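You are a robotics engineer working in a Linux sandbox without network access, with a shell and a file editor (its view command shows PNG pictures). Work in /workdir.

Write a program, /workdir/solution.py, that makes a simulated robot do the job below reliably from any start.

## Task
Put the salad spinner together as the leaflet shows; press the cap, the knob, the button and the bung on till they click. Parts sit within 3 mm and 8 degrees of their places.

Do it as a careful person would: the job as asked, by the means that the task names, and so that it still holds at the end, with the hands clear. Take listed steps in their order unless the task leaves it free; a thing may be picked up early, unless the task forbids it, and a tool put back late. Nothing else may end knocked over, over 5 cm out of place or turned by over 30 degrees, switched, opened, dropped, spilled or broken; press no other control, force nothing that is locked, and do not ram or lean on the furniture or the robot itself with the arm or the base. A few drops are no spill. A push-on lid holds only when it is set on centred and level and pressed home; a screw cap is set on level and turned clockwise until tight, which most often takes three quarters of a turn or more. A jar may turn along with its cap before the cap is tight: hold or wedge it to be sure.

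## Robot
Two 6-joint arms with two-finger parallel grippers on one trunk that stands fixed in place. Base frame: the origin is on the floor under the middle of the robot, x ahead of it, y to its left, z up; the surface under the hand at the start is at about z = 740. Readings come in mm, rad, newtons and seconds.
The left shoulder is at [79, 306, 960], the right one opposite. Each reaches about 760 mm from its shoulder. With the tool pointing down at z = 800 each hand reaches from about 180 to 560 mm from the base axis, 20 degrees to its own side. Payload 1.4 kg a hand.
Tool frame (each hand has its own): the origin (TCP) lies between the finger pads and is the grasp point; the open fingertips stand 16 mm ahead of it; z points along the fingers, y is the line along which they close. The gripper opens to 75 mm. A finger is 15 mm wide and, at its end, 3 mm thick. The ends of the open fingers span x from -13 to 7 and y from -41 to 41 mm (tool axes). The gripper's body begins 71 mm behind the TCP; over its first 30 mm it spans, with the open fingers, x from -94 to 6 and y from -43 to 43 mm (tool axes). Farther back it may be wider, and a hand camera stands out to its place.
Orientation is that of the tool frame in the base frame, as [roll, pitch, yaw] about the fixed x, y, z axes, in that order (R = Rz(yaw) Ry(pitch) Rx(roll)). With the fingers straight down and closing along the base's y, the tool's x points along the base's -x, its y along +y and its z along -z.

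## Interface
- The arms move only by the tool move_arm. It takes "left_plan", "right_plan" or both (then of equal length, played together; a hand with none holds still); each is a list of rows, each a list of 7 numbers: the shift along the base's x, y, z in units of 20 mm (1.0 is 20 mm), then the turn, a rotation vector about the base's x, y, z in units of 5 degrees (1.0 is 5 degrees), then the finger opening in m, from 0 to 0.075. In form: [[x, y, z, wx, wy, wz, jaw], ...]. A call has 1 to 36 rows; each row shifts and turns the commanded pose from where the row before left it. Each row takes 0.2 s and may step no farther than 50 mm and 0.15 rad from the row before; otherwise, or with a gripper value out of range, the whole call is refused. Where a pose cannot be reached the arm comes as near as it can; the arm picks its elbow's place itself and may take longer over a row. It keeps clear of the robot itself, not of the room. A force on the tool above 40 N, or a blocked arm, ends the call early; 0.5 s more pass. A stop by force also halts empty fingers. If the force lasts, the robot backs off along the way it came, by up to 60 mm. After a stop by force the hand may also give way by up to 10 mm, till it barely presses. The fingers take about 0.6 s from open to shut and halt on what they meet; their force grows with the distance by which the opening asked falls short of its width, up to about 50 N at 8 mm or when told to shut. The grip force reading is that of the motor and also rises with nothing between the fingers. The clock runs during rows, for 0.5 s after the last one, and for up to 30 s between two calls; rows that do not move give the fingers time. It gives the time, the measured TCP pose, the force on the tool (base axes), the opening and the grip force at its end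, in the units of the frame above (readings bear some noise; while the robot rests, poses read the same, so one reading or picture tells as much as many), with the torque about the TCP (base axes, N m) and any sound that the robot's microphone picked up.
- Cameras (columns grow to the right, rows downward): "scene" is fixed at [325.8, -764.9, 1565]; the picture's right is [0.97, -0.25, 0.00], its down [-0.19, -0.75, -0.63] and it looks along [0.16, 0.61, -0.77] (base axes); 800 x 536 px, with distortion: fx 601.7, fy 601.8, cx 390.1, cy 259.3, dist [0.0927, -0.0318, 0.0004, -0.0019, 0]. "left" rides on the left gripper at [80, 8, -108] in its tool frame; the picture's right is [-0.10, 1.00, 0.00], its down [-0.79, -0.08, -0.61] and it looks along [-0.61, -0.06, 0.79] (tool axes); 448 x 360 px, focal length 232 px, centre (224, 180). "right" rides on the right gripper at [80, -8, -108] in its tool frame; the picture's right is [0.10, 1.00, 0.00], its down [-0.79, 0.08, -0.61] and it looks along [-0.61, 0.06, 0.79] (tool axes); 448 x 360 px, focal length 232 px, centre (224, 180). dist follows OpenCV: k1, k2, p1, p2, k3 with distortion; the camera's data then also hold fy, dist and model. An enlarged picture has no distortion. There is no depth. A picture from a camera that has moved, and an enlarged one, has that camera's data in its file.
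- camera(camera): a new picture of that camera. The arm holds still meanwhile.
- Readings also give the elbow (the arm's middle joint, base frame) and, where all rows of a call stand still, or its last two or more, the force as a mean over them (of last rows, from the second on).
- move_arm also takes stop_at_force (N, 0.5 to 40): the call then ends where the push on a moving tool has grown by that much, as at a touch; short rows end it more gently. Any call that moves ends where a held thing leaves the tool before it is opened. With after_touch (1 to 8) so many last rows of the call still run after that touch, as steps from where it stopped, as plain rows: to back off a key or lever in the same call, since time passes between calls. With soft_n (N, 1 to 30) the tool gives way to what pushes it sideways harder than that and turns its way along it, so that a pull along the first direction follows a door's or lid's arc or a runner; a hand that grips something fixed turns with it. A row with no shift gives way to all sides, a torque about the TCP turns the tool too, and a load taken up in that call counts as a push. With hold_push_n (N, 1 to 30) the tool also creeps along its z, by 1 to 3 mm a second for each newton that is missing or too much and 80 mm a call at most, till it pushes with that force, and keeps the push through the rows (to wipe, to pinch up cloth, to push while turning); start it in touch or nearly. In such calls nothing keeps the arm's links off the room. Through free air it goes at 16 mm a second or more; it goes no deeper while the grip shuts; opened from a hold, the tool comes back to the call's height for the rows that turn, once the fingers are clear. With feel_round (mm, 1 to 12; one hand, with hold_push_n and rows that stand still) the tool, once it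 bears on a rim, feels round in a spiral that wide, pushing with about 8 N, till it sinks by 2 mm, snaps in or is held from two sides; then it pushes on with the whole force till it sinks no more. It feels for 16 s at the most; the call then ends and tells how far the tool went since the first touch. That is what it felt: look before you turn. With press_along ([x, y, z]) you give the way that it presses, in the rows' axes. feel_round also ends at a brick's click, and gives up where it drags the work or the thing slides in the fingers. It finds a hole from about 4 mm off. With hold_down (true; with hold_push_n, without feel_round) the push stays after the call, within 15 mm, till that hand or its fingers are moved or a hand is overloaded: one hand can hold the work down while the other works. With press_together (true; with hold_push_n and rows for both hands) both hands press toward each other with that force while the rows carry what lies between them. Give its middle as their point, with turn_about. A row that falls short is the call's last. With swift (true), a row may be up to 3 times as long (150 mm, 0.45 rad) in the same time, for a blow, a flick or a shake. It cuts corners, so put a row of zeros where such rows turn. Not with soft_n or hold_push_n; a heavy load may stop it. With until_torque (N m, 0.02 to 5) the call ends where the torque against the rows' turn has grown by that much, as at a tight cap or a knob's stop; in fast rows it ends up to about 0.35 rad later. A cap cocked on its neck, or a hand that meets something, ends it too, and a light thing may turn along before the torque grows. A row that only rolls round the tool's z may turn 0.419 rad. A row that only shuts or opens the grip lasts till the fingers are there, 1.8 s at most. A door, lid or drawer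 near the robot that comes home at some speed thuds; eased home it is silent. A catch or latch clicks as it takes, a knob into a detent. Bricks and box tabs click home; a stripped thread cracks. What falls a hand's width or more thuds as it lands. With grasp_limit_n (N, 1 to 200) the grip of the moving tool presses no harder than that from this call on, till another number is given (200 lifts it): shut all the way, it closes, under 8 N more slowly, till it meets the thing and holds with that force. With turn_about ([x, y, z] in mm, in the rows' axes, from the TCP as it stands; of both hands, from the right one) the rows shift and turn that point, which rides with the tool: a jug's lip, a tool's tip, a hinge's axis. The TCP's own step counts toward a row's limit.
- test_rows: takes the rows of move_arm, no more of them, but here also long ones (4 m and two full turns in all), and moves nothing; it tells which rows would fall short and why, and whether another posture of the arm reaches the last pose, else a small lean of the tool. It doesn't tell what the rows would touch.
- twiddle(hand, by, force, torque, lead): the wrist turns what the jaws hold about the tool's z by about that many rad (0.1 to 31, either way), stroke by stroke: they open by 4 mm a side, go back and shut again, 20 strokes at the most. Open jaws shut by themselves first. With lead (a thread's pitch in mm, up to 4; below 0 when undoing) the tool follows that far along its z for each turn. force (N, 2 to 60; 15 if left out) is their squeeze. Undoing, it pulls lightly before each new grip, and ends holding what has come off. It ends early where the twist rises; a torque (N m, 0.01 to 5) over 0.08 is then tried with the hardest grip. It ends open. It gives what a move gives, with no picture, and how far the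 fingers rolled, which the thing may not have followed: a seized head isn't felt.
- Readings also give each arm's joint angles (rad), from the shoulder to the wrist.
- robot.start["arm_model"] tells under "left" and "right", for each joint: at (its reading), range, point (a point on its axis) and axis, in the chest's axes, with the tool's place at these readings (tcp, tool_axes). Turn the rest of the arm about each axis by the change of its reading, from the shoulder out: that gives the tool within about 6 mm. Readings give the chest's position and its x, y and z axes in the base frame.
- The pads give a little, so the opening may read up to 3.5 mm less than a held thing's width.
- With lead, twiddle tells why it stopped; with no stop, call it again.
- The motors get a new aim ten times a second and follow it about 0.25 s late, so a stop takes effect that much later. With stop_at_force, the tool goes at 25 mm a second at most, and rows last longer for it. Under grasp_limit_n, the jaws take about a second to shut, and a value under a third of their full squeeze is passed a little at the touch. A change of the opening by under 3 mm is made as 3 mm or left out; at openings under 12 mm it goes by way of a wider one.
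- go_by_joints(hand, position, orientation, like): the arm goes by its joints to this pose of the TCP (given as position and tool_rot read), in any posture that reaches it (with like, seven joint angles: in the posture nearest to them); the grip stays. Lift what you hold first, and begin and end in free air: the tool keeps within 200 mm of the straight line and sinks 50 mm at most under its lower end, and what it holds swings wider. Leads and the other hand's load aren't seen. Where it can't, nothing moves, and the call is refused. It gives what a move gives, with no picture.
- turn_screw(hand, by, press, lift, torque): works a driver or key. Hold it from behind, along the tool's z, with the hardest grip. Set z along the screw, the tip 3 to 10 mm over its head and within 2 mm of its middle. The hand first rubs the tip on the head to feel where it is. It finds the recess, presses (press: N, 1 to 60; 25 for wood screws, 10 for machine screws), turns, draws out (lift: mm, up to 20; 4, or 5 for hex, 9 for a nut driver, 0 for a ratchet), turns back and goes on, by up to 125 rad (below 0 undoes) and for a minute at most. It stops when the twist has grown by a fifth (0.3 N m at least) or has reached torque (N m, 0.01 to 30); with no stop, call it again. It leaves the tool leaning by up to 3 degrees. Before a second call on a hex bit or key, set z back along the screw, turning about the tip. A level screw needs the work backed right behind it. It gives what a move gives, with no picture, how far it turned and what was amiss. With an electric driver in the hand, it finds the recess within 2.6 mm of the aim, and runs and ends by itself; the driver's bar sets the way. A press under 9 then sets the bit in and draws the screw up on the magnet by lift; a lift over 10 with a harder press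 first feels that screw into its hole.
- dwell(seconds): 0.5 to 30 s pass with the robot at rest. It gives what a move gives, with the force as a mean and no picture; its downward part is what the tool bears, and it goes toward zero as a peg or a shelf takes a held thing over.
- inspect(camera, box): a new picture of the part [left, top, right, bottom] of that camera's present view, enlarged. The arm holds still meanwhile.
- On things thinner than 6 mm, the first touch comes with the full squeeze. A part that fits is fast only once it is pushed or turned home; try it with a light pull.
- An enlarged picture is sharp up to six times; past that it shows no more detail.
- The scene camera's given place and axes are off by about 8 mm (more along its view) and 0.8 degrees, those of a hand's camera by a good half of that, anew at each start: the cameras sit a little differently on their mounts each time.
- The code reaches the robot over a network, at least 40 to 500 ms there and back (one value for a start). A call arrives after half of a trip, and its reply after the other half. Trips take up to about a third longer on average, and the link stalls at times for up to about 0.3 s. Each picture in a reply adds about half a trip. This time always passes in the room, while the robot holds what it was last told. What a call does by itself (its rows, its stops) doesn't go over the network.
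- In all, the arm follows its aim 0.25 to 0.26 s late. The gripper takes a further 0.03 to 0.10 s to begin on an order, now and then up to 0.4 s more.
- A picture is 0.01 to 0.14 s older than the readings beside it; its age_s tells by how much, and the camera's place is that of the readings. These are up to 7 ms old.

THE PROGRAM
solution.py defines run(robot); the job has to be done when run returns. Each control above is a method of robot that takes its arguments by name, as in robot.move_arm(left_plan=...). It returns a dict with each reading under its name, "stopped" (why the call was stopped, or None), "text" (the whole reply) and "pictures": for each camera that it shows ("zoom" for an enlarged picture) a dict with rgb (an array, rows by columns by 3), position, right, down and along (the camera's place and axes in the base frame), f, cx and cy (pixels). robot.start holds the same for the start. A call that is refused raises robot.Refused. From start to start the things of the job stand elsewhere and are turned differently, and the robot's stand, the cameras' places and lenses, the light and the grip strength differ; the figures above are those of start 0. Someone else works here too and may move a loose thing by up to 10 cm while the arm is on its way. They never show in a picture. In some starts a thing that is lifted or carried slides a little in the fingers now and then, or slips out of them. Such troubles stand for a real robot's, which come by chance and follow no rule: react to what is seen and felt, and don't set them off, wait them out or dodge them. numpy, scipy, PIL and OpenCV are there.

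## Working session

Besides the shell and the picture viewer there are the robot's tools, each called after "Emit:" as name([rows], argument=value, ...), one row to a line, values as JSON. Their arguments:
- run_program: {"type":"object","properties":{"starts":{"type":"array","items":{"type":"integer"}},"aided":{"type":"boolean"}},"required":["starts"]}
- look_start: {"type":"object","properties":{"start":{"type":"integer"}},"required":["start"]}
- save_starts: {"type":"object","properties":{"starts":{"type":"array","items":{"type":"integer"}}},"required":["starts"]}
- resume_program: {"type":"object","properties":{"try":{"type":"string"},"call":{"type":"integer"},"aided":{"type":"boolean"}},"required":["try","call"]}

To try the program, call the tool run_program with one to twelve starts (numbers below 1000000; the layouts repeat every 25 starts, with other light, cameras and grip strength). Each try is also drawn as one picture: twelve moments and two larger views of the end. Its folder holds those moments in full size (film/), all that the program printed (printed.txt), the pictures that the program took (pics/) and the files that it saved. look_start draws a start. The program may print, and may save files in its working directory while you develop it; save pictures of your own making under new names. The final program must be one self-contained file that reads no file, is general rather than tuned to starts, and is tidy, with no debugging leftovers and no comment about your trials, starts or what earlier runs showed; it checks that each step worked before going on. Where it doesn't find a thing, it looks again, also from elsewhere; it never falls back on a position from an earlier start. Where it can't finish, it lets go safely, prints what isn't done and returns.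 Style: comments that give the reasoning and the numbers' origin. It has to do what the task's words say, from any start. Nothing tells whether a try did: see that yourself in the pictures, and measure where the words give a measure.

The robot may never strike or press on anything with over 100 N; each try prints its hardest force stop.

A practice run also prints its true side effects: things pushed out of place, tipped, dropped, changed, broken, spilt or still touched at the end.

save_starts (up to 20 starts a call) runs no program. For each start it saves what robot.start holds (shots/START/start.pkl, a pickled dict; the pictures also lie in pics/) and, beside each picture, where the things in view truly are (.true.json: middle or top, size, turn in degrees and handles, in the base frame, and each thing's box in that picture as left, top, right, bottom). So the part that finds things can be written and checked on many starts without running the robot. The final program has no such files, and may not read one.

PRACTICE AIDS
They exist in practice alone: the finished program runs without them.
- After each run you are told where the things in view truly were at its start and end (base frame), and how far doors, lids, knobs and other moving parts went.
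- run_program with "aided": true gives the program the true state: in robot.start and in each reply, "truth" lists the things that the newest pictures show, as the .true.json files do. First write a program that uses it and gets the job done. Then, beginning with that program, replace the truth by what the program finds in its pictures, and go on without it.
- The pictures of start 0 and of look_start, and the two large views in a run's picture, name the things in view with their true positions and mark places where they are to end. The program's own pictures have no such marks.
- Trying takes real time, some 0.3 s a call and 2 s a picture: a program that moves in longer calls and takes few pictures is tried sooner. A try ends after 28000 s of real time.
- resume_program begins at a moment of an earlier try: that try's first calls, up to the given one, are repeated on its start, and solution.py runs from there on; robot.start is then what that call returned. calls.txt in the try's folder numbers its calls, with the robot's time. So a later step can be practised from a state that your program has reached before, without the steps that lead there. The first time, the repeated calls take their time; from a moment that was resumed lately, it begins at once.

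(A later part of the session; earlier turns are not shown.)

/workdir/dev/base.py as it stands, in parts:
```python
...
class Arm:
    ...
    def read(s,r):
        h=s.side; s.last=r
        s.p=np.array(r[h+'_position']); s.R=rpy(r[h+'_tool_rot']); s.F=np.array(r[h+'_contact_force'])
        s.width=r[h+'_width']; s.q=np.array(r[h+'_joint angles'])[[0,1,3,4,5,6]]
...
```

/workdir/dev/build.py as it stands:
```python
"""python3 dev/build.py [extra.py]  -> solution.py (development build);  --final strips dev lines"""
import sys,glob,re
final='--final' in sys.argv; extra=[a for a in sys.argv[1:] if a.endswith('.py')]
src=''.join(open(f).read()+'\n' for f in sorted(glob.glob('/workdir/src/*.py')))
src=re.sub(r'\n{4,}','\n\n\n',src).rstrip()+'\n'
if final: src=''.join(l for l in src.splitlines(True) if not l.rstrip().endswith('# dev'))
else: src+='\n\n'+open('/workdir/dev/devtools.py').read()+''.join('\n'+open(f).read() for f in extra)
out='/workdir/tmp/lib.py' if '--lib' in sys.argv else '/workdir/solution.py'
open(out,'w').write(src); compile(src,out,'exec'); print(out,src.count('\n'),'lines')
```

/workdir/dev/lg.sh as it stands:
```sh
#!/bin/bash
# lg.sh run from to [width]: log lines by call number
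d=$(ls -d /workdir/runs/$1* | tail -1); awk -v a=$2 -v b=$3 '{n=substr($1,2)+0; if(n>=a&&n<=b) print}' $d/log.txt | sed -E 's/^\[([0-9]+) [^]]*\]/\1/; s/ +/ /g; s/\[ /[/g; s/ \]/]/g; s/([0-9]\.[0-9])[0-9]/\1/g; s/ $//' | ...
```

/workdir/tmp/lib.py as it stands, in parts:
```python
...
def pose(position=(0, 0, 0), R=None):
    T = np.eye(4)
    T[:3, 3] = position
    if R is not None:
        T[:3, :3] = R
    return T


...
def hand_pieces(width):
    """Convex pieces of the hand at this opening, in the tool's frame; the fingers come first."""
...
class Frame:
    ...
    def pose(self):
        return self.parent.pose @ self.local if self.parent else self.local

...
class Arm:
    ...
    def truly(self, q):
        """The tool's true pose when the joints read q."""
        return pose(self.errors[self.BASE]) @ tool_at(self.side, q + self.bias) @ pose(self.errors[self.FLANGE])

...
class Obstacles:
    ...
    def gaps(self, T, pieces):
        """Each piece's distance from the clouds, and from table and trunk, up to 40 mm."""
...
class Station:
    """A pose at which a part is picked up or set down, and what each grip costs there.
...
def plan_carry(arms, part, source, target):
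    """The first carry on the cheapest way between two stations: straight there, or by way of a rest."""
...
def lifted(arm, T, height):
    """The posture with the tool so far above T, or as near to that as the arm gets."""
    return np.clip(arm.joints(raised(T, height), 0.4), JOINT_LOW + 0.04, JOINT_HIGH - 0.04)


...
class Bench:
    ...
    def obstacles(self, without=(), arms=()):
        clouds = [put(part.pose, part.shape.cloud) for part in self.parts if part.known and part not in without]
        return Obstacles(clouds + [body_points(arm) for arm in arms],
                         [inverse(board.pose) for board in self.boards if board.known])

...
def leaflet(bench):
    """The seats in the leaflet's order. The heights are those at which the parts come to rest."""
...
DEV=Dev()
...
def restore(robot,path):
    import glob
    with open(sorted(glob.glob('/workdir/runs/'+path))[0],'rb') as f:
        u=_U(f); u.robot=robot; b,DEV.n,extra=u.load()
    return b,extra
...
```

```bash
cd /workdir; cat src/20_shapes.py; cat src/10_geometry.py | sed -n 95,165p
```

```text
# ======================================================================================
# Shapes: the parts, the boards and the hand
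# ======================================================================================


class Turned:
    """Solids of revolution about upright axes, each (x, y, profile).

    A profile lists (radius, height) from the bottom, up the outside and over the top.
    The circles at the radius `teeth` are those of a gear's jagged rim."""

    def __init__(self, *solids, teeth=None):
        bands, creases, cloud = [], [], []
        for x, y, profile in solids:
            p = np.array(profile, float)
            run = np.diff(p, axis=0)
            normals = unit(run[:, ::-1] * [1, -1])
            bands += [(x, y, *a, *b, *n) for a, b, n in zip(p, p[1:], normals)]
            closed = np.allclose(p[0], p[-1])
            for i, corner in enumerate(p[:len(p) - closed]):
                a, b = normals[i - 1 if i or closed else 0], normals[min(i, len(normals) - 1)]
                bend = np.arctan2(a[0] * b[1] - a[1] * b[0], a @ b)
                if not closed and i in (0, len(p) - 1):
                    bend = np.pi / 2  # an open end meets another solid
                if corner[0] > 0:
                    creases.append((x, y, *corner, *a, *b, bend))
        self.bands, self.creases, self.teeth = np.array(bands), np.array(creases), teeth
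        for x, y, r0, z0, r1, z1, _, _ in bands:
            gap = np.clip(max(r0, r1) / 7, 3, 9)
            for share in np.linspace(0, 1, int(np.hypot(r1 - r0, z1 - z0) / gap) + 2):
                r = r0 + share * (r1 - r0)
                a = np.linspace(0, 2 * np.pi, int(2 * np.pi * r / gap) + 1, endpoint=False)
                cloud += zip(x + r * np.cos(a), y + r * np.sin(a), 0 * a + z0 + share * (z1 - z0))
        # The outward-facing bands' hulls together make the silhouette.
        ring = about(2, np.arange(0, 360, 15) * DEG)[:, :3, 0]
        self.hulls = [np.r_[r0 * ring + (x, y, z0), r1 * ring + (x, y, z1)]
                      for x, y, r0, z0, r1, z1, outward, _ in bands if outward > 0.05]
        self.cloud = np.unique(np.round(cloud, 2), axis=0)
        self.radius, self.height = norm(self.cloud[:, :2]).max(), self.cloud[:, 2].max()
        self.middle = UP * self.height / 2
        self.size = np.hypot(self.radius, self.height / 2)
        self.large = self.radius > 20

    def top(self, points):
        """The height of the upper surface over or under each point, leaving out pins and sockets."""
        _, _, r0, z0, r1, z1, _, _ = self.bands[(self.bands[:, 7] > 0.05) & (self.bands[:, 2] > 15)].T
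        share = (norm(points[:, None, :2]) - r0) / (r1 - r0)
        heights = z0 + np.clip(share, 0, 1) * (z1 - z0)
        return np.where((share >= 0) & ((share <= 1) | (r1 < 15)), heights, -np.inf).max(1)

    def blocks(self, points, eye):
        """Which of the lines from the points to the eye run through the shape."""
        x0, y0, r0, z0, r1, z1 = self.bands[:, :6].T
        x, y, z = points[:, :1] - x0, points[:, 1:2] - y0, points[:, 2:] - z0
        dx, dy, dz = unit(eye - points).T[..., None]
        flat = z0 == z1
        with np.errstate(all="ignore"):
            t = -z / dz
            r = np.hypot(x + t * dx, y + t * dy)
            hit = flat & (t > 0) & ((r - r0) * (r - r1) <= 0)
            slope = (r1 - r0) / np.where(flat, 1, z1 - z0)
            r = r0 + slope * z
            a, b = dx * dx + dy * dy - (slope * dz) ** 2, x * dx + y * dy - r * slope * dz
            root = np.sqrt(b * b - a * (x * x + y * y - r * r))
            for t in ((-b - root) / a, (-b + root) / a):
                share = (z + t * dz) / (z1 - z0)
                hit |= ~flat & (t > 0) & (share >= 0) & (share <= 1)
        return hit.any(1)

    def edges(self, eye, gap):
        """Points on the creases and outlines that the eye sees, their tangents, and their
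        outward normals (zero where the edge is no outline)."""
        creases = self.creases
        if self.teeth and gap < 1.5:  # so fine a look would see the single teeth
            creases = creases[creases[:, 2] != self.teeth]
        counts = np.clip(2 * np.pi * creases[:, 2] / gap, 10, 240).astype(int)
        a = np.concatenate([np.arange(n) * 2 * np.pi / n for n in counts])
        c = np.repeat(creases, counts, axis=0)
        out = np.c_[np.cos(a), np.sin(a), 0 * a]
        points = out * c[:, 2:3] + c[:, [0, 1, 3]]
        sides = out * c[:, 4:5] + UP * c[:, 5:6], out * c[:, 6:7] + UP * c[:, 7:8]
        one, other = ((side * (eye - points)).sum(1) > 0 for side in sides)
        outline = (one != other) & (c[:, 8] > 0)
        sharp = np.abs(c[:, 8]) > 32 * DEG  # a softer bend shows only as an outline
        rows = [np.c_[points, -out[:, 1], out[:, 0], 0 * a, sum(sides), outline][outline | one & other & sharp]]
        for x, y, r0, z0, r1, z1, nr, nz in self.bands[self.bands[:, 6] > 0.05]:
            grazing = (r0 - nz * (eye[2] - z0) / nr) / np.hypot(eye[0] - x, eye[1] - y)
            if abs(grazing) >= 1:
                continue
            n = int(np.clip(np.hypot(r1 - r0, z1 - z0) / gap, 1, 40))
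            for a in np.arctan2(eye[1] - y, eye[0] - x) + np.arccos(grazing) * np.array([-1, 1]):
                out = np.array([np.cos(a), np.sin(a), 0])
                run = out * (r1 - r0) + UP * (z1 - z0)
                rows.append(np.c_[out * r0 + (x, y, z0) + (np.arange(n)[:, None] + 0.5) / n * run,
                                  np.tile(np.r_[run, out * nr + UP * nz, 1], (n, 1))])
        rows = np.vstack(rows)
        rows = rows[~self.blocks(rows[:, :3] + 0.15 * rows[:, 6:9], eye)]
        return rows[:, :3], unit(rows[:, 3:6]), rows[:, 6:9] * rows[:, 9:]


class Wire:
    """Straight edges along paths of points."""

    def __init__(self, *paths):
        self.lines = [pair for path in paths for pair in itertools.pairwise(np.array(path, float))]
        self.middle = np.mean(self.lines, axis=(0, 1))
        self.size = norm(np.array(self.lines) - self.middle).max()

    def edges(self, eye, gap):
        rows = [np.r_[a + share * (b - a), unit(b - a)] for a, b in self.lines
                for share in np.linspace(0, 1, int(norm(b - a) / gap) + 3)[1:-1]]
        rows = np.array(rows)
        return rows[:, :3], rows[:, 3:], 0 * rows[:, 3:]


def lathe(*profile, teeth=None):
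    return Turned((0, 0, profile), teeth=teeth)


def pin(x, y, radius, foot, top):
    return x, y, [(radius, foot), (radius, top - 1), (radius - 1, top), (0, top)]


def dome(radius, foot):
    return [(radius, foot), (0.93 * radius, foot + 1.1), (0.78 * radius, foot + 1.9), (0.45 * radius, foot + 2.7),
            (0, foot + 3)]


def socket(x, outer, inner, foot, top):
    return x, 0, [(outer, foot), (outer, top), (inner + 1, top), (inner, top - 1), (inner, foot)]


# The parts' measures come from enlarged pictures of them.
PLANET_PINS = [25.5 * np.array([np.cos(a), np.sin(a)]) for a in np.radians([90, 210, 330])]
BRAKE_X, BUNG_X, CRANK_X = -73.0, 73.0, 33.0
SHAPES = {
    "bowl": lathe((0, 0), (66, 0), (72, 5), (90, 100), (87, 100), (68.5, 5), (3.5, 5), (3.5, 30), (0, 30)),
    "basket": lathe((4.5, 0), (62, 0), (78, 78), (76, 78), (60.7, 4), (9, 4), (9, 20),
                    (4.5, 20), (4.5, 0)),
    "plate": lathe((0, 0), (72, 0), (72, 5.3), (79, 5.3), (79, 8.3), (5.95, 8.3), (5.95, 73.1), (5, 74.3), (0, 74.3)),
    "lid": Turned((0, 0, [(6.7, 8), (92, 8), (92, 0), (95, 0), (95, 11), (53, 11), (53, 23),
                          (49, 23), (48, 22), (48, 11), (6.7, 11), (6.7, 8)]),
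                  socket(BRAKE_X, 11, 6.4, 11, 25), socket(BUNG_X, 14.5, 10.8, 11, 19),
                  *[pin(x, y, 3, 11, 27) for x, y in PLANET_PINS]),
    "sun": lathe((6.5, 0), (11.8, 0), (11.8, 10), (9.4, 10), (9.4, 19), (6.5, 19), (6.5, 0), teeth=11.8),
    "planet": lathe((3.5, 0), (16.4, 0), (16.4, 10), (7, 10), (7, 19), (3.5, 19), (3.5, 0), teeth=16.4),
    "wheel": Turned((0, 0, [(6.7, 0), (47, 0), (47, 25), (12, 25), (12, 37), (6.7, 37), (6.7, 0)]),
                    pin(CRANK_X, 0, 4, 25, 41)),
    "collar": lathe((6.5, 0), (11, 0), (11, 9), (6.5, 9), (6.5, 0)),
    "knob": lathe((0, 17), (4.3, 17), (4.3, 0), (7.8, 0), (7.8, 17.7), (11.4, 30), (11.4, 44), (6.9, 49), (0, 49)),
    "cap": lathe((0, 9), (6.4, 9), (6.4, 0), (12, 0), *dome(12, 12)),
    "plunger": lathe((0, 0), (5, 0), (6, 1), (6, 22.4), (5, 23.4), (0, 23.4)),
    "button": lathe((0, 17), (11.4, 17), (11.4, 0), (15, 0), *dome(15, 20)),
    "bung": lathe((0, 0), (9.3, 0), (10.5, 1.2), (10.5, 6), (14.5, 6), (14.5, 9), (6.5, 9), (6.5, 22),
                  (5.5, 23), (0, 23)),
}
REVERSIBLE = "collar", "plunger"  # the same either way up
TABLE_Z, BOARD_Z = 740.0, 748.0
BOARD_HALF = np.array([167.5, 150.0])
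BOARD = Wire([(x, y, 0) for x, y in BOARD_HALF * [(1, 1), (1, -1), (-1, -1), (-1, 1), (1, 1)]])


class Convex:
    """The hull of some points, thought larger by pad."""

    def __init__(self, points, pad=0.0):
        hull = ConvexHull(np.array(points, float))
        self.corners, self.pad = hull.points[hull.vertices], pad
        self.planes = np.unique(np.round(hull.equations, 4), axis=0)
        self.middle = (self.corners.min(0) + self.corners.max(0)) / 2
        self.size = norm(self.corners - self.middle).max() + pad

    def distance(self, points):
        """A lower bound of each point's distance, negative inside."""
        return (points @ self.planes[:, :3].T + self.planes[:, 3]).max(1) - self.pad

    def blocks(self, points, eye, margin):
        above = points @ self.planes[:, :3].T + self.planes[:, 3] - margin
        rate = (eye - points) @ self.planes[:, :3].T
        crossing = -above / np.where(rate == 0, 1e-9, rate)
        return np.where(rate < 0, crossing, 0).max(1, initial=0) < np.where(rate < 0, 1, crossing).min(1, initial=1)


def box(xs, ys, zs, pad=0.0):
    return Convex(list(itertools.product(xs, ys, zs)), pad)


# A finger as its own camera shows it: (z, x of its slanting back, thickness). Its front
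# edge runs straight at x = 6. The pad grips about the point PAD.
FINGER = [(13.2, -7.1, 3.0), (-11.8, -28.6, 7.6), (-45.5, -57.7, 21.9), (-71, -72, 26)]
PAD = np.array([-1.5, 0, 10])
HAND_BODY = box((-94, 6), (-43, 43), (-101, -71), 3)  # as the robot's description gives it
WRIST = Convex([(x, y, z) for z, r in ((-101, 32), (-190, 62), (-275, 62))
                for x in (-44 - r, -44 + r) for y in (-r, r)], 3)
BOOM = box((-15, 80), (-12, 12), (-126, -112), 3)
CAMERA_BOX = box((72, 101), (-19, 19), (-131, -102), 3)
SIGHT = Convex([(x, y, z) for x, z, r in ((70, -90, 3), (14, -8, 7)) for y in (-r, r) for x in (x - r, x + r)])  # camera to pads
ARM_LINK = box((-55, 55), (-45, 45), (-40, 300))


@functools.cache
def hand_pieces(width):
    """Convex pieces of the hand at this opening, in the tool's frame; the fingers come first."""
    pieces = []
    for side in (1, -1):
        rings = [[(x, side * (width / 2 + y), z) for x in (6, back) for y in (0, thick)]
                 for z, back, thick in FINGER]
        tip = [(6, side * (width / 2 + y), 16) for y in (0, 2.5)]
        pieces += [Convex(tip + rings[0] + rings[1]), Convex(rings[1] + rings[2] + rings[3])]
    return pieces + [HAND_BODY, WRIST, BOOM, CAMERA_BOX]


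def finger_edges(width):
    """The edges of the open fingers that their own camera sees best."""
    paths = [[(6, 2.5, 16), (6, 7.6, -11.8), (6, 21.9, -45.5)],
             [(4.7, 0.13, 16), (-7.1, -0.35, 13.2), (-36.5, 1.2, -20.9)]]
    return Wire(*[[(x, side * (width / 2 + y), z) for x, y, z in path] for path in paths for side in (1, -1)])
def both(R):
    """Turns the shift and the turn of a small motion into other axes."""
    return np.kron(np.eye(2), R)


def tilt_of(T):
    return np.arccos(np.clip(T[2, 2], -1, 1))


def yaw_of(T):
    return np.arctan2(T[1, 0], T[0, 0])


def towards(axis):
    """The shortest turn that takes the z axis into this one."""
    side = np.cross(UP, axis)
    side = unit(side) if norm(side) > 1e-6 else np.array([1.0, 0, 0])
    return rotation(side * np.arccos(np.clip(axis[2], -1, 1)))


def leaning(heading, lean):
    """A tool that points down, leaning with its fingers along heading, the camera behind."""
    return about(2, heading) @ about(1, np.pi - lean)


# Lengths and ranges are those of robot.start["arm_model"]. The joints as counted here:
# azimuth, shoulder, elbow bend, wrist pitch, wrist swing, roll.
ARM_BASE = {"left": np.array([60.0, 300, 960]), "right": np.array([60.0, -300, 960])}
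SHOULDER_OUT, UPPER_ARM, FOREARM, FOREARM_KINK, WRIST_LINK = 20.0, 264.0, 252.2, 0.2402, 74.0
TCP_FROM_WRIST = np.array([44.0, 0, 165.5])
# The least bend keeps the arm 5 mm short of straight, where it could not correct its reach.
JOINT_LOW = np.array([-2.0, -1.536, 0.28, -1.536, -1.3, -2.059])
JOINT_HIGH = np.array([2.0, 2.059, 2.81, 1.536, 1.3, 2.059])


def joints_for(side, T, least_bend=0.0):
    """Joint angles for a tool pose or a stack of them. Beyond reach, the arm points that way."""
    wrist = T[..., :3, 3] - T[..., :3, :3] @ TCP_FROM_WRIST - ARM_BASE[side]
    azimuth = np.arctan2(wrist[..., 1], wrist[..., 0])
    local = about(2, -azimuth) @ T
    pitch = np.arctan2(local[..., 0, 2], local[..., 2, 2]) % (2 * np.pi)
    swing = -np.arcsin(np.clip(local[..., 1, 2], -1, 1))
    roll = np.arctan2(local[..., 1, 0], local[..., 1, 1])
    out = norm(wrist[..., :2]) - SHOULDER_OUT - WRIST_LINK * np.sin(pitch)
    up = wrist[..., 2] - WRIST_LINK * np.cos(pitch)
    cosine = (out ** 2 + up ** 2 - UPPER_ARM ** 2 - FOREARM ** 2) / (2 * UPPER_ARM * FOREARM)
    bend = np.arccos(np.clip(cosine, -1, np.cos(least_bend)))
    shoulder = np.arctan2(out, up) - np.arctan2(FOREARM * np.sin(bend),
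                                                UPPER_ARM + FOREARM * np.cos(bend))
    return np.stack([azimuth, shoulder, bend, pitch - shoulder - bend - FOREARM_KINK, swing, roll], -1)


def links_at(side, q):
    """The frames after each of the six joints, and last the tool's."""
    T, frames = pose(ARM_BASE[side]), []
    offsets = [(0, 0, 0), (SHOULDER_OUT, 0, 0), UP * UPPER_ARM, UP * FOREARM, UP * WRIST_LINK, (0, 0, 0)]
    for offset, axis, angle in zip(offsets, (2, 1, 1, 1, 0, 2), q + [0, 0, 0, FOREARM_KINK, 0, 0]):
        T = T @ pose(offset) @ about(axis, angle)
        frames.append(T)
    return frames + [T @ pose(TCP_FROM_WRIST)]


def tool_at(side, q):
    return links_at(side, q)[-1]


def joint_effects(side, q):
    """The tool's small motion (shift, turn) for each joint's."""
    *links, tool = links_at(side, q)
    axes = np.array([T[:3, axis] for T, axis in zip(links, (2, 1, 1, 1, 0, 2))])
    return np.c_[np.cross(axes, tool[:3, 3] - np.array(links)[:, :3, 3]), axes].T
```

```bash
cd /workdir; python3 dev/build.py --lib >/dev/null; cat dev/cover.py | head -40; cat dev/plantest2.py; cat > tmp/t83.py <<'E'
exec(open('/workdir/tmp/lib.py').read())
DEV.quiet=True
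for run in '027_start83','027_start94','027_start91':
    b,_=restore(object(),run+'/ck/*_knob.pkl')
    part=b.part('knob'); seat=[s for s in leaflet(b) if s.part is part][0]
    print(run,'knob',part.middle,part.pose[:3,2],'bowl',b.part('bowl').middle,'plunger',b.part('plunger').middle)
    ob=b.obstacles([part])
    src=Station(part.pose,ob); tg=Station(seat.pose,ob,seat.rise,seat.drops)
    try: c=plan_carry(b.arms,part,src,tg)
    except Trouble as e: print(e); continue
    T=part.pose@c.take
    print(c.arm.side,T[:3,:].round(2))
    for z in range(0,140,15):
        U=c.arm.truly(lifted(c.arm,T,z))
        print(z,b.obstacles().gaps(U,hand_pieces(41)).round(0).min(0))
E
python3 tmp/t83.py
```

```text
import sys
exec(open('/workdir/tmp/lib.py').read()); DEV.quiet=True
b,_=restore(object(),'023_start91/ck/0585_knob.pkl'); rng=np.random.default_rng(0)
for k in('knob','plunger','button','bung'): b.part(k).known=False
from scipy.spatial import ConvexHull
def rests(kind):
    """stable attitudes (tilt) of a turned part"""
    c=SHAPES[kind].cloud; pts=np.c_[norm(c[:,:2]),c[:,2]]; pts=np.r_[pts,pts*[-1,1]]; h=ConvexHull(pts); out=set()
    for s,e in zip(h.simplices,h.equations):
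        if norm(pts[s[0]]-pts[s[1]])>6: out.add(round(np.degrees(np.arccos(-e[1]))))
    return sorted(out)
for kind in sys.argv[2:]:
    p=b.part(kind); p.attach(None); was=p.known; ob=b.obstacles([p]); print(kind,len(grips_for(kind)),sum(g.free.any() for g in grips_for(kind)))
    for tilt in rests(kind):
        res=[]; t0=time.time()
        while len(res)<int(sys.argv[1]):
            xy=rng.uniform((300,-420),(720,480))
            if norm(xy-(511,40))<110: continue
            T=about(2,rng.uniform(0,6.3))@about(1,tilt*DEG); pts=put(T,p.shape.cloud); pts[:,:2]+=xy-put(T,p.shape.middle)[:2]
            z=(ob.floor(pts)-pts[:,2]).max(); p.local=pose((*(xy-put(T,p.shape.middle)[:2]),z))@T
            res.append((*xy,taking_cost(b.arms,p,ob,25)))
        r=np.array(res); bad=r[r[:,2]>=25]
        print('  tilt',tilt,f'{(time.time()-t0)/len(r):.1f}s median {np.median(r[:,2]):.1f} fails {len(bad)}/{len(r)}',*[f'({x:.0f},{y:.0f})' for x,y,_ in bad],flush=True)
    p.known=False
import sys
exec(open('/workdir/dev/plantest.py').read().split('move=int')[0])
for s in map(int,sys.argv[1:]):
    b=setup(s,np.random.default_rng(s)); t0=time.time(); out=[]
    for stage in('bowl','all'):
        if stage=='all':
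            done=[]
            for kind,par,off,rise,drops in STEPS[:10]:
                p=next((p for p in b.parts if p.kind==kind and p not in done)); done.append(p); p.local=b.part(par).pose@pose(off); p.known=True
        for kind in('knob','plunger'):
            p=b.part(kind); ob=b.obstacles([p]); src=Station(p.pose,ob); best=(np.inf,)
            for arm,grip in itertools.product(b.arms,grips_for(kind)):
                if grip.cost+src.bound(arm,grip).min()<best[0] and grip.free.any():
                    c=np.where(grip.free,grip.cost+src.cost(arm,grip)[0],np.inf)
                    if c.min()<best[0]: best=(c.min(),arm.side[0],tilt_of(p.pose@grip.holds[c.argmin()]@about(0,np.pi))/DEG)
            out.append(f'{stage} {kind} '+(f'{best[0]:.1f}{best[1]}{best[2]:.0f}' if len(best)>1 else 'FAIL'))
    print(s,f'{time.time()-t0:.0f}s',', '.join(out),flush=True)
027_start83 knob [572.64  62.88 751.  ] [ 0.68 -0.73  0.09] bowl [447.87 -12.59 790.88] plunger [621.16  64.79 751.75]
left [[ -0.64   0.73   0.24 577.82]
 [  0.64   0.68  -0.35  58.29]
 [ -0.42  -0.07  -0.9  760.48]]
0 [ 2. 12.  5.  7.  8. 22. 39. 40.]
15 [ 8. 22. 10.  6.  7. 26. 38. 40.]
30 [11. 40. 13.  8.  6. 36. 40. 40.]
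45 [26. 40. 19.  8. 18. 40. 40. 40.]
60 [40. 40. 17. 12. 38. 40. 40. 40.]
75 [40. 40. 17. 15. 40. 40. 40. 40.]
90 [40. 40. 17. 18. 40. 40. 40. 40.]
105 [40. 40. 18. 27. 40. 40. 40. 40.]
120 [40. 40. 19. 40. 40. 40. 40. 40.]
135 [40. 40. 40. 40. 40. 40. 40. 40.]
027_start94 knob [604.35  87.05 761.19] [-0.26 -0.75 -0.61] bowl [450.53  -9.59 790.65] plunger [588.12  12.97 751.7 ]
no grip takes the knob to its place
027_start91 knob [655.04 117.72 750.57] [-0.71  0.69  0.13] bowl [509.4   36.91 791.59] plunger [669.95 200.25 759.55]
left [[ -0.55   0.7    0.45 640.81]
 [  0.57   0.71  -0.41 131.35]
 [ -0.61   0.03  -0.79 759.13]]
0 [ 3. 12.  2. 12. 16. 28. 40. 26.]
15 [10. 21.  9. 15. 16. 32. 40. 40.]
30 [11. 40. 10. 17. 17. 36. 40. 40.]
45 [40. 40. 39. 19. 17. 40. 40. 40.]
60 [40. 40. 38. 22. 22. 40. 40. 40.]
75 [40. 40. 39. 25. 40. 40. 40. 40.]
90 [40. 40. 40. 30. 40. 40. 40. 40.]
105 [40. 40. 40. 40. 40. 40. 40. 40.]
120 [40. 40. 40. 40. 40. 40. 40. 40.]
135 [40. 40. 40. 40. 40. 40. 40. 40.]
```

```bash
cd /workdir; grep -h "^\[893" runs/027_start85/log.txt | cut -c150-600; dev/lg.sh 027_start94 157 161 150; echo; dev/lg.sh 027_start91 446 459 130
```

```text
an: row 1 (row 1: the arm can't take that pose from this posture; short by 0.0 mm and 0.07 rad)

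157 fit right px1.5 lid m0.6 n727 s2.7 ok d [1.9 0.8 0.2] [-0.2 -0.0 2.1]
157 in hand [-1.5 0.1 -0.1 -0.6 0.0 -1.9]
159 move r 25 [-55.3 324.9 142.9] -> [438.4 34.3 938.] F [3.8 4.3 1.1] w 4.3 57.3
160 fit right plate not visible
160 fit right basket not visible
160 fit right px0.9 bowl m0.6 n9 s2.1 BAD d [1.9 -1.1 0.1] [0.0 0.0 0.0]
161 fit scene plate not visible
161 fit scene basket not visible
161 fit scene bowl not visible
161 WORK MOVED?
161 TROUBLE the bowl is not to be seen

446 move r 7 [3.3 0.8 -6.5] -> [508.1 34.9 944.] F [1.1 1.3 0.2] w 22.6 54.7
446 steer 59.8 at [2.1 0.8 58.3] slant 0.3 doubt 1.1
448 fit right px2.0 lid m0.7 n266 s2.0 ok d [0.4 -0.2 0.5] [0.1 -0.0 0.0]
448 fit right plate not visible
448 fit right px2.5 wheel m0.7 n385 s0.0 ok d [0.0 0.0 -0.0] [0.0 -0.0 0.0]
448 fit scene px3.6 lid m0.7 n959 s0.1 ok d [-0.0 0.0 -0.0] [-0.0 -0. -0.0]
448 fit scene plate not visible
448 fit scene px3.9 wheel m0.9 n236 s0.8 ok d [0.0 0.2 -0.1] [-0.1 0.1 0.]
448 seen at [0.7 0.5 58.1] slant 0.3 doubt 1.0
450 move l 25 [285.3 -494.7 3.3] -> [358.2 70.4 1012.6] F [-0.9 0.1 1.1] w 75.1 0.1
451 fit left plate not visible
451 fit left px0.7 lid m0.6 n254 s1.2 ok d [1.4 -0.1 -0.1] [-0.0 0.0 0.0]
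451 fit left bowl not visible
451 fit left basket not visible
454 fit right px2.0 lid m0.7 n262 s1.2 ok d [-0.2 0.3 0.2] [0.1 0.0 0.0]
454 fit right plate not visible
454 fit right px2.5 wheel m0.7 n384 s0.0 ok d [-0.0 0.0 -0.0] [0.0 -0.0 -0.0]
454 fit scene px3.7 lid m0.6 n816 s0.1 ok d [-0.0 0.0 -0.0] [-0.0 0.0 0.0]
454 fit scene plate not visible
454 fit scene px3.9 wheel m0.9 n235 s0.4 ok d [0.0 -0.1 -0.0] [-0.0 0.1 -0.0]
454 fit left px1.8 lid m0.7 n498 s10.4 ok d [-0.2 0.0 -1.5] [-0.1 0.3 0.0]
454 fit left px1.8 plate m0.7 n17 s0.2 ok d [0.1 0.3 0.] [0.0 -0.0 -0.]
454 fit left px1.9 wheel m0.8 n273 s0.7 ok d [0.0 0.2 -0.1] [-0.3 -0.0 -0.]
454 seen at [1.1 0.1 57.8] slant 0.4 doubt 0.9
455 move r 2 [-1.1 -0.5 0.1] -> [507.2 34. 941.1] F [4.5 3.8 -0.2] w 22.6 54.9
455 steer 58.0 at [1.0 -0.2 54.6] slant 0.7 doubt 0.9
458 fit right px2.0 lid m0.6 n264 s2.2 ok d [0.3 0.2 0.5] [0.1 -0.0 -0.0]
458 fit right plate not visible
458 fit right px2.5 wheel m0.7 n385 s0.1 ok d [-0.0 0.0 0.] [0.0 -0.0 -0.0]
458 fit scene px3.6 lid m0.6 n821 s0.1 ok d [-0.0 0.0 0.0] [-0.0 0.0 0.0]
458 fit scene plate not visible
458 fit scene px3.9 wheel m0.9 n236 s0.3 ok d [-0.0 -0. -0.1] [-0.0 0.1 -0.]
458 fit left px1.7 lid m0.8 n470 s0.9 ok d [-0.1 -0. -0.2] [-0.1 0.1 0.0]
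458 fit left px1.8 plate m0.7 n12 s0.0 BAD d [-0. 0.0 0.] [0.0 -0.0 0.0]
458 fit left px1.9 wheel m0.8 n270 s0.2 ok d [0.0 0.1 -0.1] [-0.2 -0.0 0.0]
458 seen at [-0.2 -0.9 54.2] slant 0.7 doubt 0.8
459 move r 8 [-3.2 -1.8 9.4] -> [506.5 34.2 956.8] F [-5.5 -3.2 -2.4] w 22.6 55.1
459 steer 67.5 at [0.8 -0.4 70.2] slant 0.8 doubt 0.9
459 TROUBLE the wheel or its place is not to be seen
```

```bash
cd /workdir; cat src/70_finding.py
```

```text
# ======================================================================================
# Finding the boards and the parts: colour gives a clue, outline and edges give the pose
# ======================================================================================

COLOURS = {"bowl": "white", "lid": "white", "plate": "white", "basket": "green", "wheel": "green",
           "knob": "red", "button": "blue", "planet": "orange", "sun": "yellow", "bung": "yellow",
           "cap": "white", "collar": "grey", "plunger": "black"}
DULL = "white", "grey", "black"  # the hands and the other parts show these too
CELL = 2.0  # mm to a cell of the table's map
MAP = np.moveaxis(np.mgrid[200:800:CELL, -800:800:CELL, 0:1][..., 0], 0, -1)  # all that is in reach
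# Outline and edges each score 1 at the most. A stain or a shadow may pass for a small part up to
# 1.35; nothing else comes near a large one, though its own shadow takes some of its outline.
SURE_SMALL, SURE_LARGE = 1.4, 1.2


def ramp(x, low, high):
    return np.clip((x - low) / (high - low), 0, 1)


@functools.lru_cache(3)
def colours_in(view):
    """For each colour, how far each pixel has it. Tints are logarithms of ratios, which shade
    changes little, and are taken against the wood, which cancels the camera's cast."""
    red, green, blue = np.log(cv2.GaussianBlur(view.rgb.astype(np.float32), (0, 0), 0.7) + 10).transpose(2, 0, 1)
    tints = np.dstack([red - green, green - blue, green])
    wood = np.all(np.abs(tints - (0.22, 0.46, 5)) < (0.14, 0.16, 1), axis=2)
    wood = np.median(tints[wood], axis=0) if wood.mean() > 0.05 else (0.22, 0.44, np.median(green))
    redder, yellower, lighter = (tints - np.float32(wood)).transpose(2, 0, 1)
    neutral = 1 - ramp(np.abs(redder - 0.55 * yellower), 0.12, 0.25)
    crimson = ramp(0.45 * redder - yellower, 0.17, 0.32)
    return {
        "green": ramp(-redder, 0.15, 0.35) * ramp(yellower, -0.25, -0.1),
        "yellow": ramp(yellower - 2 * redder, 0.12, 0.35) * ramp(redder, -0.15, -0.05),
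        "orange": ramp(redder - 0.5 * np.clip(yellower, 0, 0.35), 0.08, 0.18) * (1 - crimson),
        "red": ramp(redder, 0.2, 0.4) * crimson,
        "blue": ramp(-yellower, 0.42, 0.6),
        "white": ramp(-yellower, 0.05, 0.18) * ramp(yellower, -0.55, -0.42) * ramp(lighter, -0.9, -0.5) * neutral,
        "grey": ramp(-yellower - 0.12 * lighter, 0.08, 0.2) * ramp(yellower, -0.55, -0.42) * neutral,
        "black": ramp(-lighter - 2 * yellower, 1.0, 1.5) * ramp(yellower, -0.55, -0.42),
        "wood": ramp(yellower, -0.2, -0.12) * ramp(-yellower, -0.4, -0.25) * neutral,
        "board": lighter - 2 * redder,  # the boards are paler than the table
    }


def paint(canvas, pixels):
    cv2.fillConvexPoly(canvas, cv2.convexHull(np.int32(pixels * 16)), 1, cv2.LINE_8, 4)


def unexplained(bench, view, colour):
    """Which pixels are not accounted for by known things that may show this colour."""
    things = [(part.pose, part.shape.hulls) for part in bench.parts
              if part.known and (colour in DULL or COLOURS[part.kind] == colour)]
    if colour in DULL:
        for arm in bench.arms:
            own = view.camera is arm.camera
            things.append((arm.pose, [piece.corners for piece in hand_pieces(round(arm.width))[:5 if own else None]]))
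            things += [(T, [ARM_LINK.corners]) for T in links_at(arm.side, arm.q)[1:3] if not own]
    covered, back = np.zeros(view.rgb.shape[:2], np.uint8), inverse(view.camera.pose)
    for T, hulls in things:
        for hull in hulls:
            points = put(back @ T, hull)
            if points[:, 2].min() > 5:
                u = view.pixels(points)
                paint(covered, (u[:, None] + 2.5 * view.f / points[:, 2:, None] * SPINS[::6, :2, 0]).reshape(-1, 2))
    return np.float32(1 - covered)


def mapped(view, image, height):
    """The image laid out on the table's map, as if all in it were at this height."""
    back = inverse(view.camera.pose)
    K = np.array([[view.f, 0, view.centre[0]], [0, view.f, view.centre[1]], [0, 0, 1]])
    H = np.c_[CELL * back[:3, 1], CELL * back[:3, 0], put(back, MAP[0, 0] + UP * height)]
    ahead = put(back, MAP + UP * height)[..., 2] > 20
    return cv2.warpPerspective(image, K @ H, MAP.shape[1::-1], flags=cv2.INTER_LINEAR | cv2.WARP_INVERSE_MAP) * ahead


def clues(bench, view, kind):
    """The points where a patch of the part's colour and size stands out, the likeliest first."""
    shape, colour = SHAPES[kind], COLOURS[kind]
    height, cells = BOARD_Z + shape.height / 2, shape.size / CELL
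    free, tints = unexplained(bench, view, colour), colours_in(view)
    # The leaflet's drawings and the cloths have the colours too, but neither wood nor parts around them.
    ground = np.maximum(tints["wood"], 1 - unexplained(bench, view, "white"))
    patch, ground, valid = (mapped(view, image * free, height) for image in (tints[colour], ground, 1))
    inner, outer, ground, around = (cv2.GaussianBlur(image, (0, 0), share * cells) for image, share in
                                    ((patch, 0.45), (patch, 1.2), (ground, 1.2), (valid, 1.2)))
    score = (inner - outer / (around + 0.1)) * ramp(ground / (around + 0.01), 0.25, 0.55) * bench.in_area(MAP)
    peaks = (score > 0.13) & (score == cv2.dilate(score, np.ones((int(2 * cells) | 1,) * 2, np.uint8)))
    return (MAP[peaks] + UP * height)[np.argsort(-score[peaks])]


def attitudes(kind):
    """The ways a part may be turned: a large one stands upright, a small one may lie any way."""
    if SHAPES[kind].large:
        return SPINS[:None if kind in LEAFLET_YAW else 1, :3, :3]
    n = np.arange(150) + 0.5  # evenly over the sphere, some 16 degrees apart
    z, turn = 1 - n / 75, n * np.pi * (3 - np.sqrt(5))
    axes = np.c_[np.sqrt(1 - z * z) * np.cos(turn), np.sqrt(1 - z * z) * np.sin(turn), z]
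    return np.array([towards(axis) for axis in [UP, *axes[axes[:, 2] > (-0.1 if kind in REVERSIBLE else -2)]]])


def best_spins(view, shape, T):
    """The three turns of T about its axis that lay the shape's edges on most contrast."""
    def contrast(T):
        M = inverse(view.camera.pose) @ T
        points = put(M, shape.edges(inverse(M)[:3, 3], 3)[0])
        u = np.int32(view.pixels(points[view.shows(points)]) + 0.5)
        return view.contrast[u[:, 1], u[:, 0]].sum() / len(points)
    return sorted(T @ SPINS, key=contrast)[:-4:-1]


class Sighting:
    """The likeliest pose of a part of this kind near a clue, and its score."""

    def __init__(self, bench, view, kind, point):
        self.view, self.kind, self.shape, self.score, self.pose = view, kind, SHAPES[kind], 0.0, None
        self.eye, self.back = view.camera.pose, inverse(view.camera.pose)
        centre = put(self.back, point)
        if not view.shows(centre):
            return
        # The outlines are compared on a small canvas, with 20 pixels to the part's size.
        self.scale, self.origin = 20 / self.shape.size * centre[2] / view.f, view.pixels(centre)
        free, colour = unexplained(bench, view, COLOURS[kind]), colours_in(view)[COLOURS[kind]]
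        warp = np.c_[np.eye(2) * self.scale, 56 - self.origin * self.scale]
        self.free, self.colour = (cv2.warpAffine(cv2.GaussianBlur(image, (0, 0), 0.4 / self.scale), warp, (113, 113))
                                  for image in (free, free * colour))
        # The part's middle is on the line of sight, where that passes half its height above the ground.
        line = self.behind(self.origin, np.arange(900, TABLE_Z, -1.0))
        ground = bench.obstacles(bench.parts).floor(line) if self.shape.large else bench.ground(line)
        self.ground = TABLE_Z if kind == "bowl" else ground[np.argmax(line[:, 2] - self.shape.middle[2] <= ground)]
        hidden, guesses = bench.cover(view.camera), []
        for R in attitudes(kind):
            overlap, shift = self.overlap(self.resting(R, self.origin), 20)
            guesses.append((overlap, len(guesses), self.resting(R, self.origin + shift / self.scale)))
        if self.shape.large:
            tried = [T for _, _, T in guesses]
            if kind in LEAFLET_YAW:  # only the edges tell the yaw
                rough = Fit(view, self.shape, self.back @ tried[0], self.doubt(3), nothing_hidden)
                tried = best_spins(view, self.shape, self.eye @ rough.pose)
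        else:
            tried = [guesses[0][2]]
            for overlap, _, T in sorted(guesses, reverse=True):
                if overlap > max(0.4, max(guesses)[0] - 0.2) and len(tried) < 8 and all(
                        T[:3, 2] @ other[:3, 2] < np.cos(24 * DEG) for other in tried[1:]):
                    tried.append(T)
        if max(guesses)[0] < 0.4:
            return
        for T in tried:
            level = tilt_of(T) < 2 * DEG and not self.shape.large
            fit = Fit(view, self.shape, self.back @ T, self.doubt(0.7 if level else 3 if self.shape.large else 10),
                      lambda points: hidden(self.eye[:3, 3], put(self.eye, points)), starts=1)
            T = self.eye @ fit.pose
            # Most parts stand upright, so that reading wins a near tie.
            score = fit.match * (fit.count >= 14) + self.overlap(T, 1)[0] + 0.05 * level + 0.03 * T[2, 2]
            DEV.hyp(kind, T, fit, score)  # dev
            if score > self.score:
                self.score, self.pose = score, T

    def doubt(self, tilt):
        """The covariance of a guess, in the camera's axes."""
        return (A := both(self.back[:3, :3]) @ lever(-self.shape.middle)) @ np.diag(
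            spread((0.2 * self.shape.size,) * 2 + (5,), (tilt, tilt, max(tilt, 5))) ** 2) @ A.T

    def behind(self, pixel, heights):
        """The points at these heights on the pixel's line of sight."""
        ray = self.eye[:3, :3] @ np.r_[(pixel - self.view.centre) / self.view.f, 1]
        return self.eye[:3, 3] + np.multiply.outer(heights - self.eye[2, 3], ray / ray[2])

    def resting(self, R, pixel):
        """The pose in this attitude that rests on the ground with its middle behind the pixel."""
        low = ((self.shape.cloud - self.shape.middle) @ R[2]).min()
        return pose(self.behind(pixel, self.ground - low) - R @ self.shape.middle, R)

    def overlap(self, T, slack):
        """How well the outline at T covers the colour and no more, at its best shift."""
        inside = np.zeros((113 - 2 * slack,) * 2, np.uint8)
        for hull in self.shape.hulls:
            paint(inside, (self.view.pixels(put(self.back @ T, hull)) - self.origin) * self.scale + 56 - slack)
        rim = cv2.dilate(inside, cv2.getStructuringElement(cv2.MORPH_ELLIPSE, (13, 13))) - inside
        covered, seen, spilt = (cv2.matchTemplate(image, np.float32(mask), cv2.TM_CCORR) for image, mask in
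                                ((self.colour, inside), (self.free, inside), (self.colour, rim)))
        share = covered / (np.maximum(seen, 0.7 * inside.sum()) + spilt + 1)
        _, best, _, at = cv2.minMaxLoc(share)
        return best, np.array(at) - slack


def settle(bench, part):
    """Learns from the part's lying on something: how high it is, and whether it stands level."""
    T, J = part.frame()
    points = put(T, part.shape.cloud)
    lowest = points[points[:, 2].argmin()]
    foot = (points[points[:, 2] < lowest[2] + 4][::3, None] + 3 * SPINS[::9, :3, 0]).reshape(-1, 3)
    if part.shape.large:
        under = bench.obstacles(bench.parts).floor(foot) if part.kind != "bowl" else np.array([TABLE_Z])
    else:
        under = bench.ground(foot)
    flat = np.ptp(under) < 0.5
    # Across an edge a part may stand tilted; if it looks level all the same, it is on the upper
    # or the lower side, whichever has most of its foot.
    if tilt_of(T) < (10 if flat else 3.5) * DEG:
        miss = np.r_[0, 0, np.median(under) - T[2, 3], np.cross(T[:3, 2], UP)]
        sure = flat or part.shape.large and np.mean(under == under.max()) > 0.7
        sigma = spread((np.inf, np.inf, 0.3 if sure else 3.5), (0.15, 0.15, np.inf) if sure else (1.5, 1.5, np.inf))
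    else:
        J = lever(lowest - T[:3, 3]) @ J
        miss = np.r_[0, 0, under.mean() - lowest[2], 0, 0, 0]
        sigma = spread((np.inf, np.inf, 1 + np.ptp(under) / 2), np.inf)
        part.doubt(spread(1, 2 if part.shape.large else 4))  # one view may mistake a tilt
    bench.belief.learn(J, np.diag(sigma ** -2), miss / sigma ** 2)


def spot(bench, view, parts):
    """Looks for these parts in a view, and takes an enlarged picture of each clue."""
    for kind in COLOURS:
        if not any(part.kind == kind and not part.known for part in parts):
            continue
        for point in clues(bench, view, kind)[:6]:
            large = SHAPES[kind].large
            # Parts of one colour are told apart by their shapes.
            rivals = {part.kind: part for part in parts if not part.known and part.shape.large == large
                      and (COLOURS[part.kind] == COLOURS[kind] or {COLOURS[part.kind], COLOURS[kind]} <= set(DULL))}
            if kind not in rivals:
                break
            close = bench.shoot(view.camera, point, SHAPES[kind].size + 25)
            best = max((Sighting(bench, close, rival, point) for rival in rivals), key=lambda sighting: sighting.score)
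            DEV.sighted(bench, close, kind, point, best)  # dev
            if best.score > (SURE_LARGE if large else SURE_SMALL):
                part = rivals[best.kind]
                part.reset(best.pose, spread(30, 8))
                part.known = bench.measure(close, part)
                if part.known and (part.kind == "bowl" or bench.boards[0].known):
                    settle(bench, part)


def board_slopes(bench, view):
    """How the wood gets paler along x and along y of the map; last, where the view shows that."""
    free = unexplained(bench, view, "white") * colours_in(view)["wood"]
    shade = cv2.GaussianBlur(mapped(view, colours_in(view)["board"], BOARD_Z), (0, 0), 1.2)
    valid = cv2.erode(mapped(view, free, BOARD_Z), np.ones((3, 3)))
    return np.array([np.tanh(cv2.Sobel(shade, -1, i, 1 - i) / 0.25) * valid for i in (0, 1)] + [valid])


def find_boards(bench, slopes):
    """One board lies to either side of the bowl; each is paler than the table along its four edges."""
    offsets = MAP - bench.part("bowl").pose[:3, 3]
    for board, side in zip(bench.boards, (1, -1)):
        options = []
        for turn in about(2, np.arange(-8, 9, 1.0) * DEG):
            shape = np.zeros((241, 241), np.uint8)
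            paint(shape, put(turn, np.array(BOARD.lines)[:, 0])[:, 1::-1] / CELL + 120)
            score = sum(cv2.filter2D(slopes[i] / (slopes[2] + 0.5), -1, cv2.Sobel(np.float32(shape), -1, i, 1 - i) / 8,
                                     borderType=cv2.BORDER_CONSTANT) for i in (0, 1))
            # The bowl stands on the table, so the board begins beyond its foot.
            score[(side * offsets[..., 1] < BOARD_HALF[1] + 55) | (norm(offsets[..., :2]) > 480)] = 0
            options.append((score.max(), len(options), pose(MAP.reshape(-1, 3)[score.argmax()] + UP * BOARD_Z) @ turn))
        DEV.note("board", max(options)[0] * CELL / (4 * BOARD_HALF.sum()), max(options)[2][:3, 3])  # dev
        board.reset(max(options)[2], spread((3, 3, 0.1), (0.05, 0.05, 0.8)))
        board.known = True
```

```bash
cd /workdir; cat src/30_belief.py | sed -n 1,125p; cat dev/ed.py
```

```text
# ======================================================================================
# What is believed of the cameras, arms and things: one Kalman filter over them all
# ======================================================================================


def spread(shift, turn):
    """Standard deviations of a pose, from mm and degrees (each one figure or three)."""
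    return np.r_[np.broadcast_to(shift, 3), np.broadcast_to(turn, 3) * DEG]


class Belief:
    """The joint covariance of the errors of all members."""

    def __init__(self):
        self.cov, self.members = np.zeros((0, 0)), []

    def join(self, member, sigma):
        start = len(self.cov)
        self.cov = np.pad(self.cov, (0, len(sigma)))
        self.members.append(member)
        slot = slice(start, len(self.cov))
        self.cov[slot, slot] = np.diag(np.square(sigma))
        return slot

    def fade(self, slot, keep, sigma):
        """Keeps a share of what is known of these errors, and adds fresh ones."""
        self.cov[slot] *= np.reshape(keep, (-1, 1))
        self.cov[:, slot] *= keep
        self.cov[slot, slot] += np.diag(np.square(sigma))

    def learn(self, J, info, pull):
        """Takes in a measurement of J @ errors, as its information and information @ value."""
        gain = self.cov @ J.T @ inverse(np.eye(len(J)) + info @ J @ self.cov @ J.T)
        self.cov -= gain @ info @ J @ self.cov
        self.cov = (self.cov + self.cov.T) / 2
        for member in self.members:
            member.correct((gain @ pull)[member.slot])

    def between(self, origin, frame):
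        """The frame's pose in origin's, and how that depends on the errors."""
        (A, JA), (B, JB) = origin.frame(), frame.frame()
        return inverse(A) @ B, both(A[:3, :3].T) @ (JB - lever(B[:3, 3] - A[:3, 3]) @ JA)


class Frame:
    """An uncertain pose, relative to a parent or to the room."""

    def __init__(self, belief, local, sigma, parent=None):
        self.belief, self.local, self.parent = belief, local, parent
        self.slot = belief.join(self, sigma)

    @property
    def pose(self):
        return self.parent.pose @ self.local if self.parent else self.local

    def frame(self):
        """The pose in the room, and its small motion for each error in the belief."""
        P, J = self.parent.frame() if self.parent else (np.eye(4), np.zeros((6, len(self.belief.cov))))
        J = lever(P[:3, :3] @ self.local[:3, 3]) @ J
        J[:, self.slot] += both(P[:3, :3])
        return P @ self.local, J

    def correct(self, step):
        self.local = nudged(self.local, step)

    def attach(self, parent):
        """Lets it ride on another parent from where it is."""
        self.local, J = self.belief.between(parent, self) if parent else self.frame()
        self.parent = parent
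        self.belief.cov[self.slot] = J @ self.belief.cov
        self.belief.cov[:, self.slot] = self.belief.cov @ J.T

    def doubt(self, sigma):
        """It may have moved by so much, in its parent's axes."""
        self.belief.fade(self.slot, 1.0, sigma)

    def reset(self, local, sigma, parent=None):
        self.local, self.parent = local, parent
        self.belief.fade(self.slot, 0.0, sigma)


class Thing(Frame):
    def __init__(self, belief, kind, name=None):
        super().__init__(belief, np.eye(4), np.zeros(6))
        self.kind, self.name, self.shape = kind, name or kind, SHAPES.get(kind, BOARD)
        self.known = False  # whether its pose means anything

    @property
    def middle(self):
        return put(self.pose, self.shape.middle)

    def rides_on(self, frame):
        return self is frame or isinstance(self.parent, Thing) and self.parent.rides_on(frame)

    def lose(self):
        """It is no longer where it was thought to be; that place is kept as a hint."""
        self.attach(None)
        self.known = False

    def loosen(self, share=1.0, alone=False):
        """Allows that it has been nudged, alone or with what it rides on."""
        if isinstance(self.parent, Arm):  # the pads hold it along y, but let it slide and swivel
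            self.doubt(share * spread((2, 0.3, 2), (1.5, 6, 1.5)))
        elif self.parent:  # on its guide it has a few tenths of play, and spins
            self.doubt(share * spread((0.5, 0.5, 1), (0.7, 0.7, 7)))
        else:
            self.doubt(share * spread((2.5, 2.5, 0.3), (0.3, 0.3, 4)))
        if self.parent and not alone:
            self.parent.loosen(share)


def stated_pose(picture):
    axes = np.c_[picture["right"], picture["down"], picture["along"]]
    return pose(picture["position"], Rotation.from_matrix(axes).as_matrix())


class Camera(Frame):
    def __init__(self, belief, name, picture, sigma, arm=None):
        self.mount = inverse(arm.read) @ stated_pose(picture) if arm else stated_pose(picture)
        super().__init__(belief, self.mount, sigma, arm)
        self.name, self.f, self.centre = name, picture["f"], np.array([picture["cx"], picture["cy"]])
        self.extent = np.array(picture["rgb"].shape[1::-1])
        self.distortion = np.array(picture.get("dist", np.zeros(5)), float)

def edit(p,*pairs):
    p='/workdir/src/'+p if '/' not in p else p
    s=open(p).read()
    for a,b in pairs:
        if isinstance(a,tuple): a=s[s.index(a[0]):s.index(a[1],s.index(a[0]))] if a[1] else s[s.index(a[0]):]
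        assert s.count(a)==1,(p,a,s.count(a)); s=s.replace(a,b)
    open(p,'w').write(s)
```

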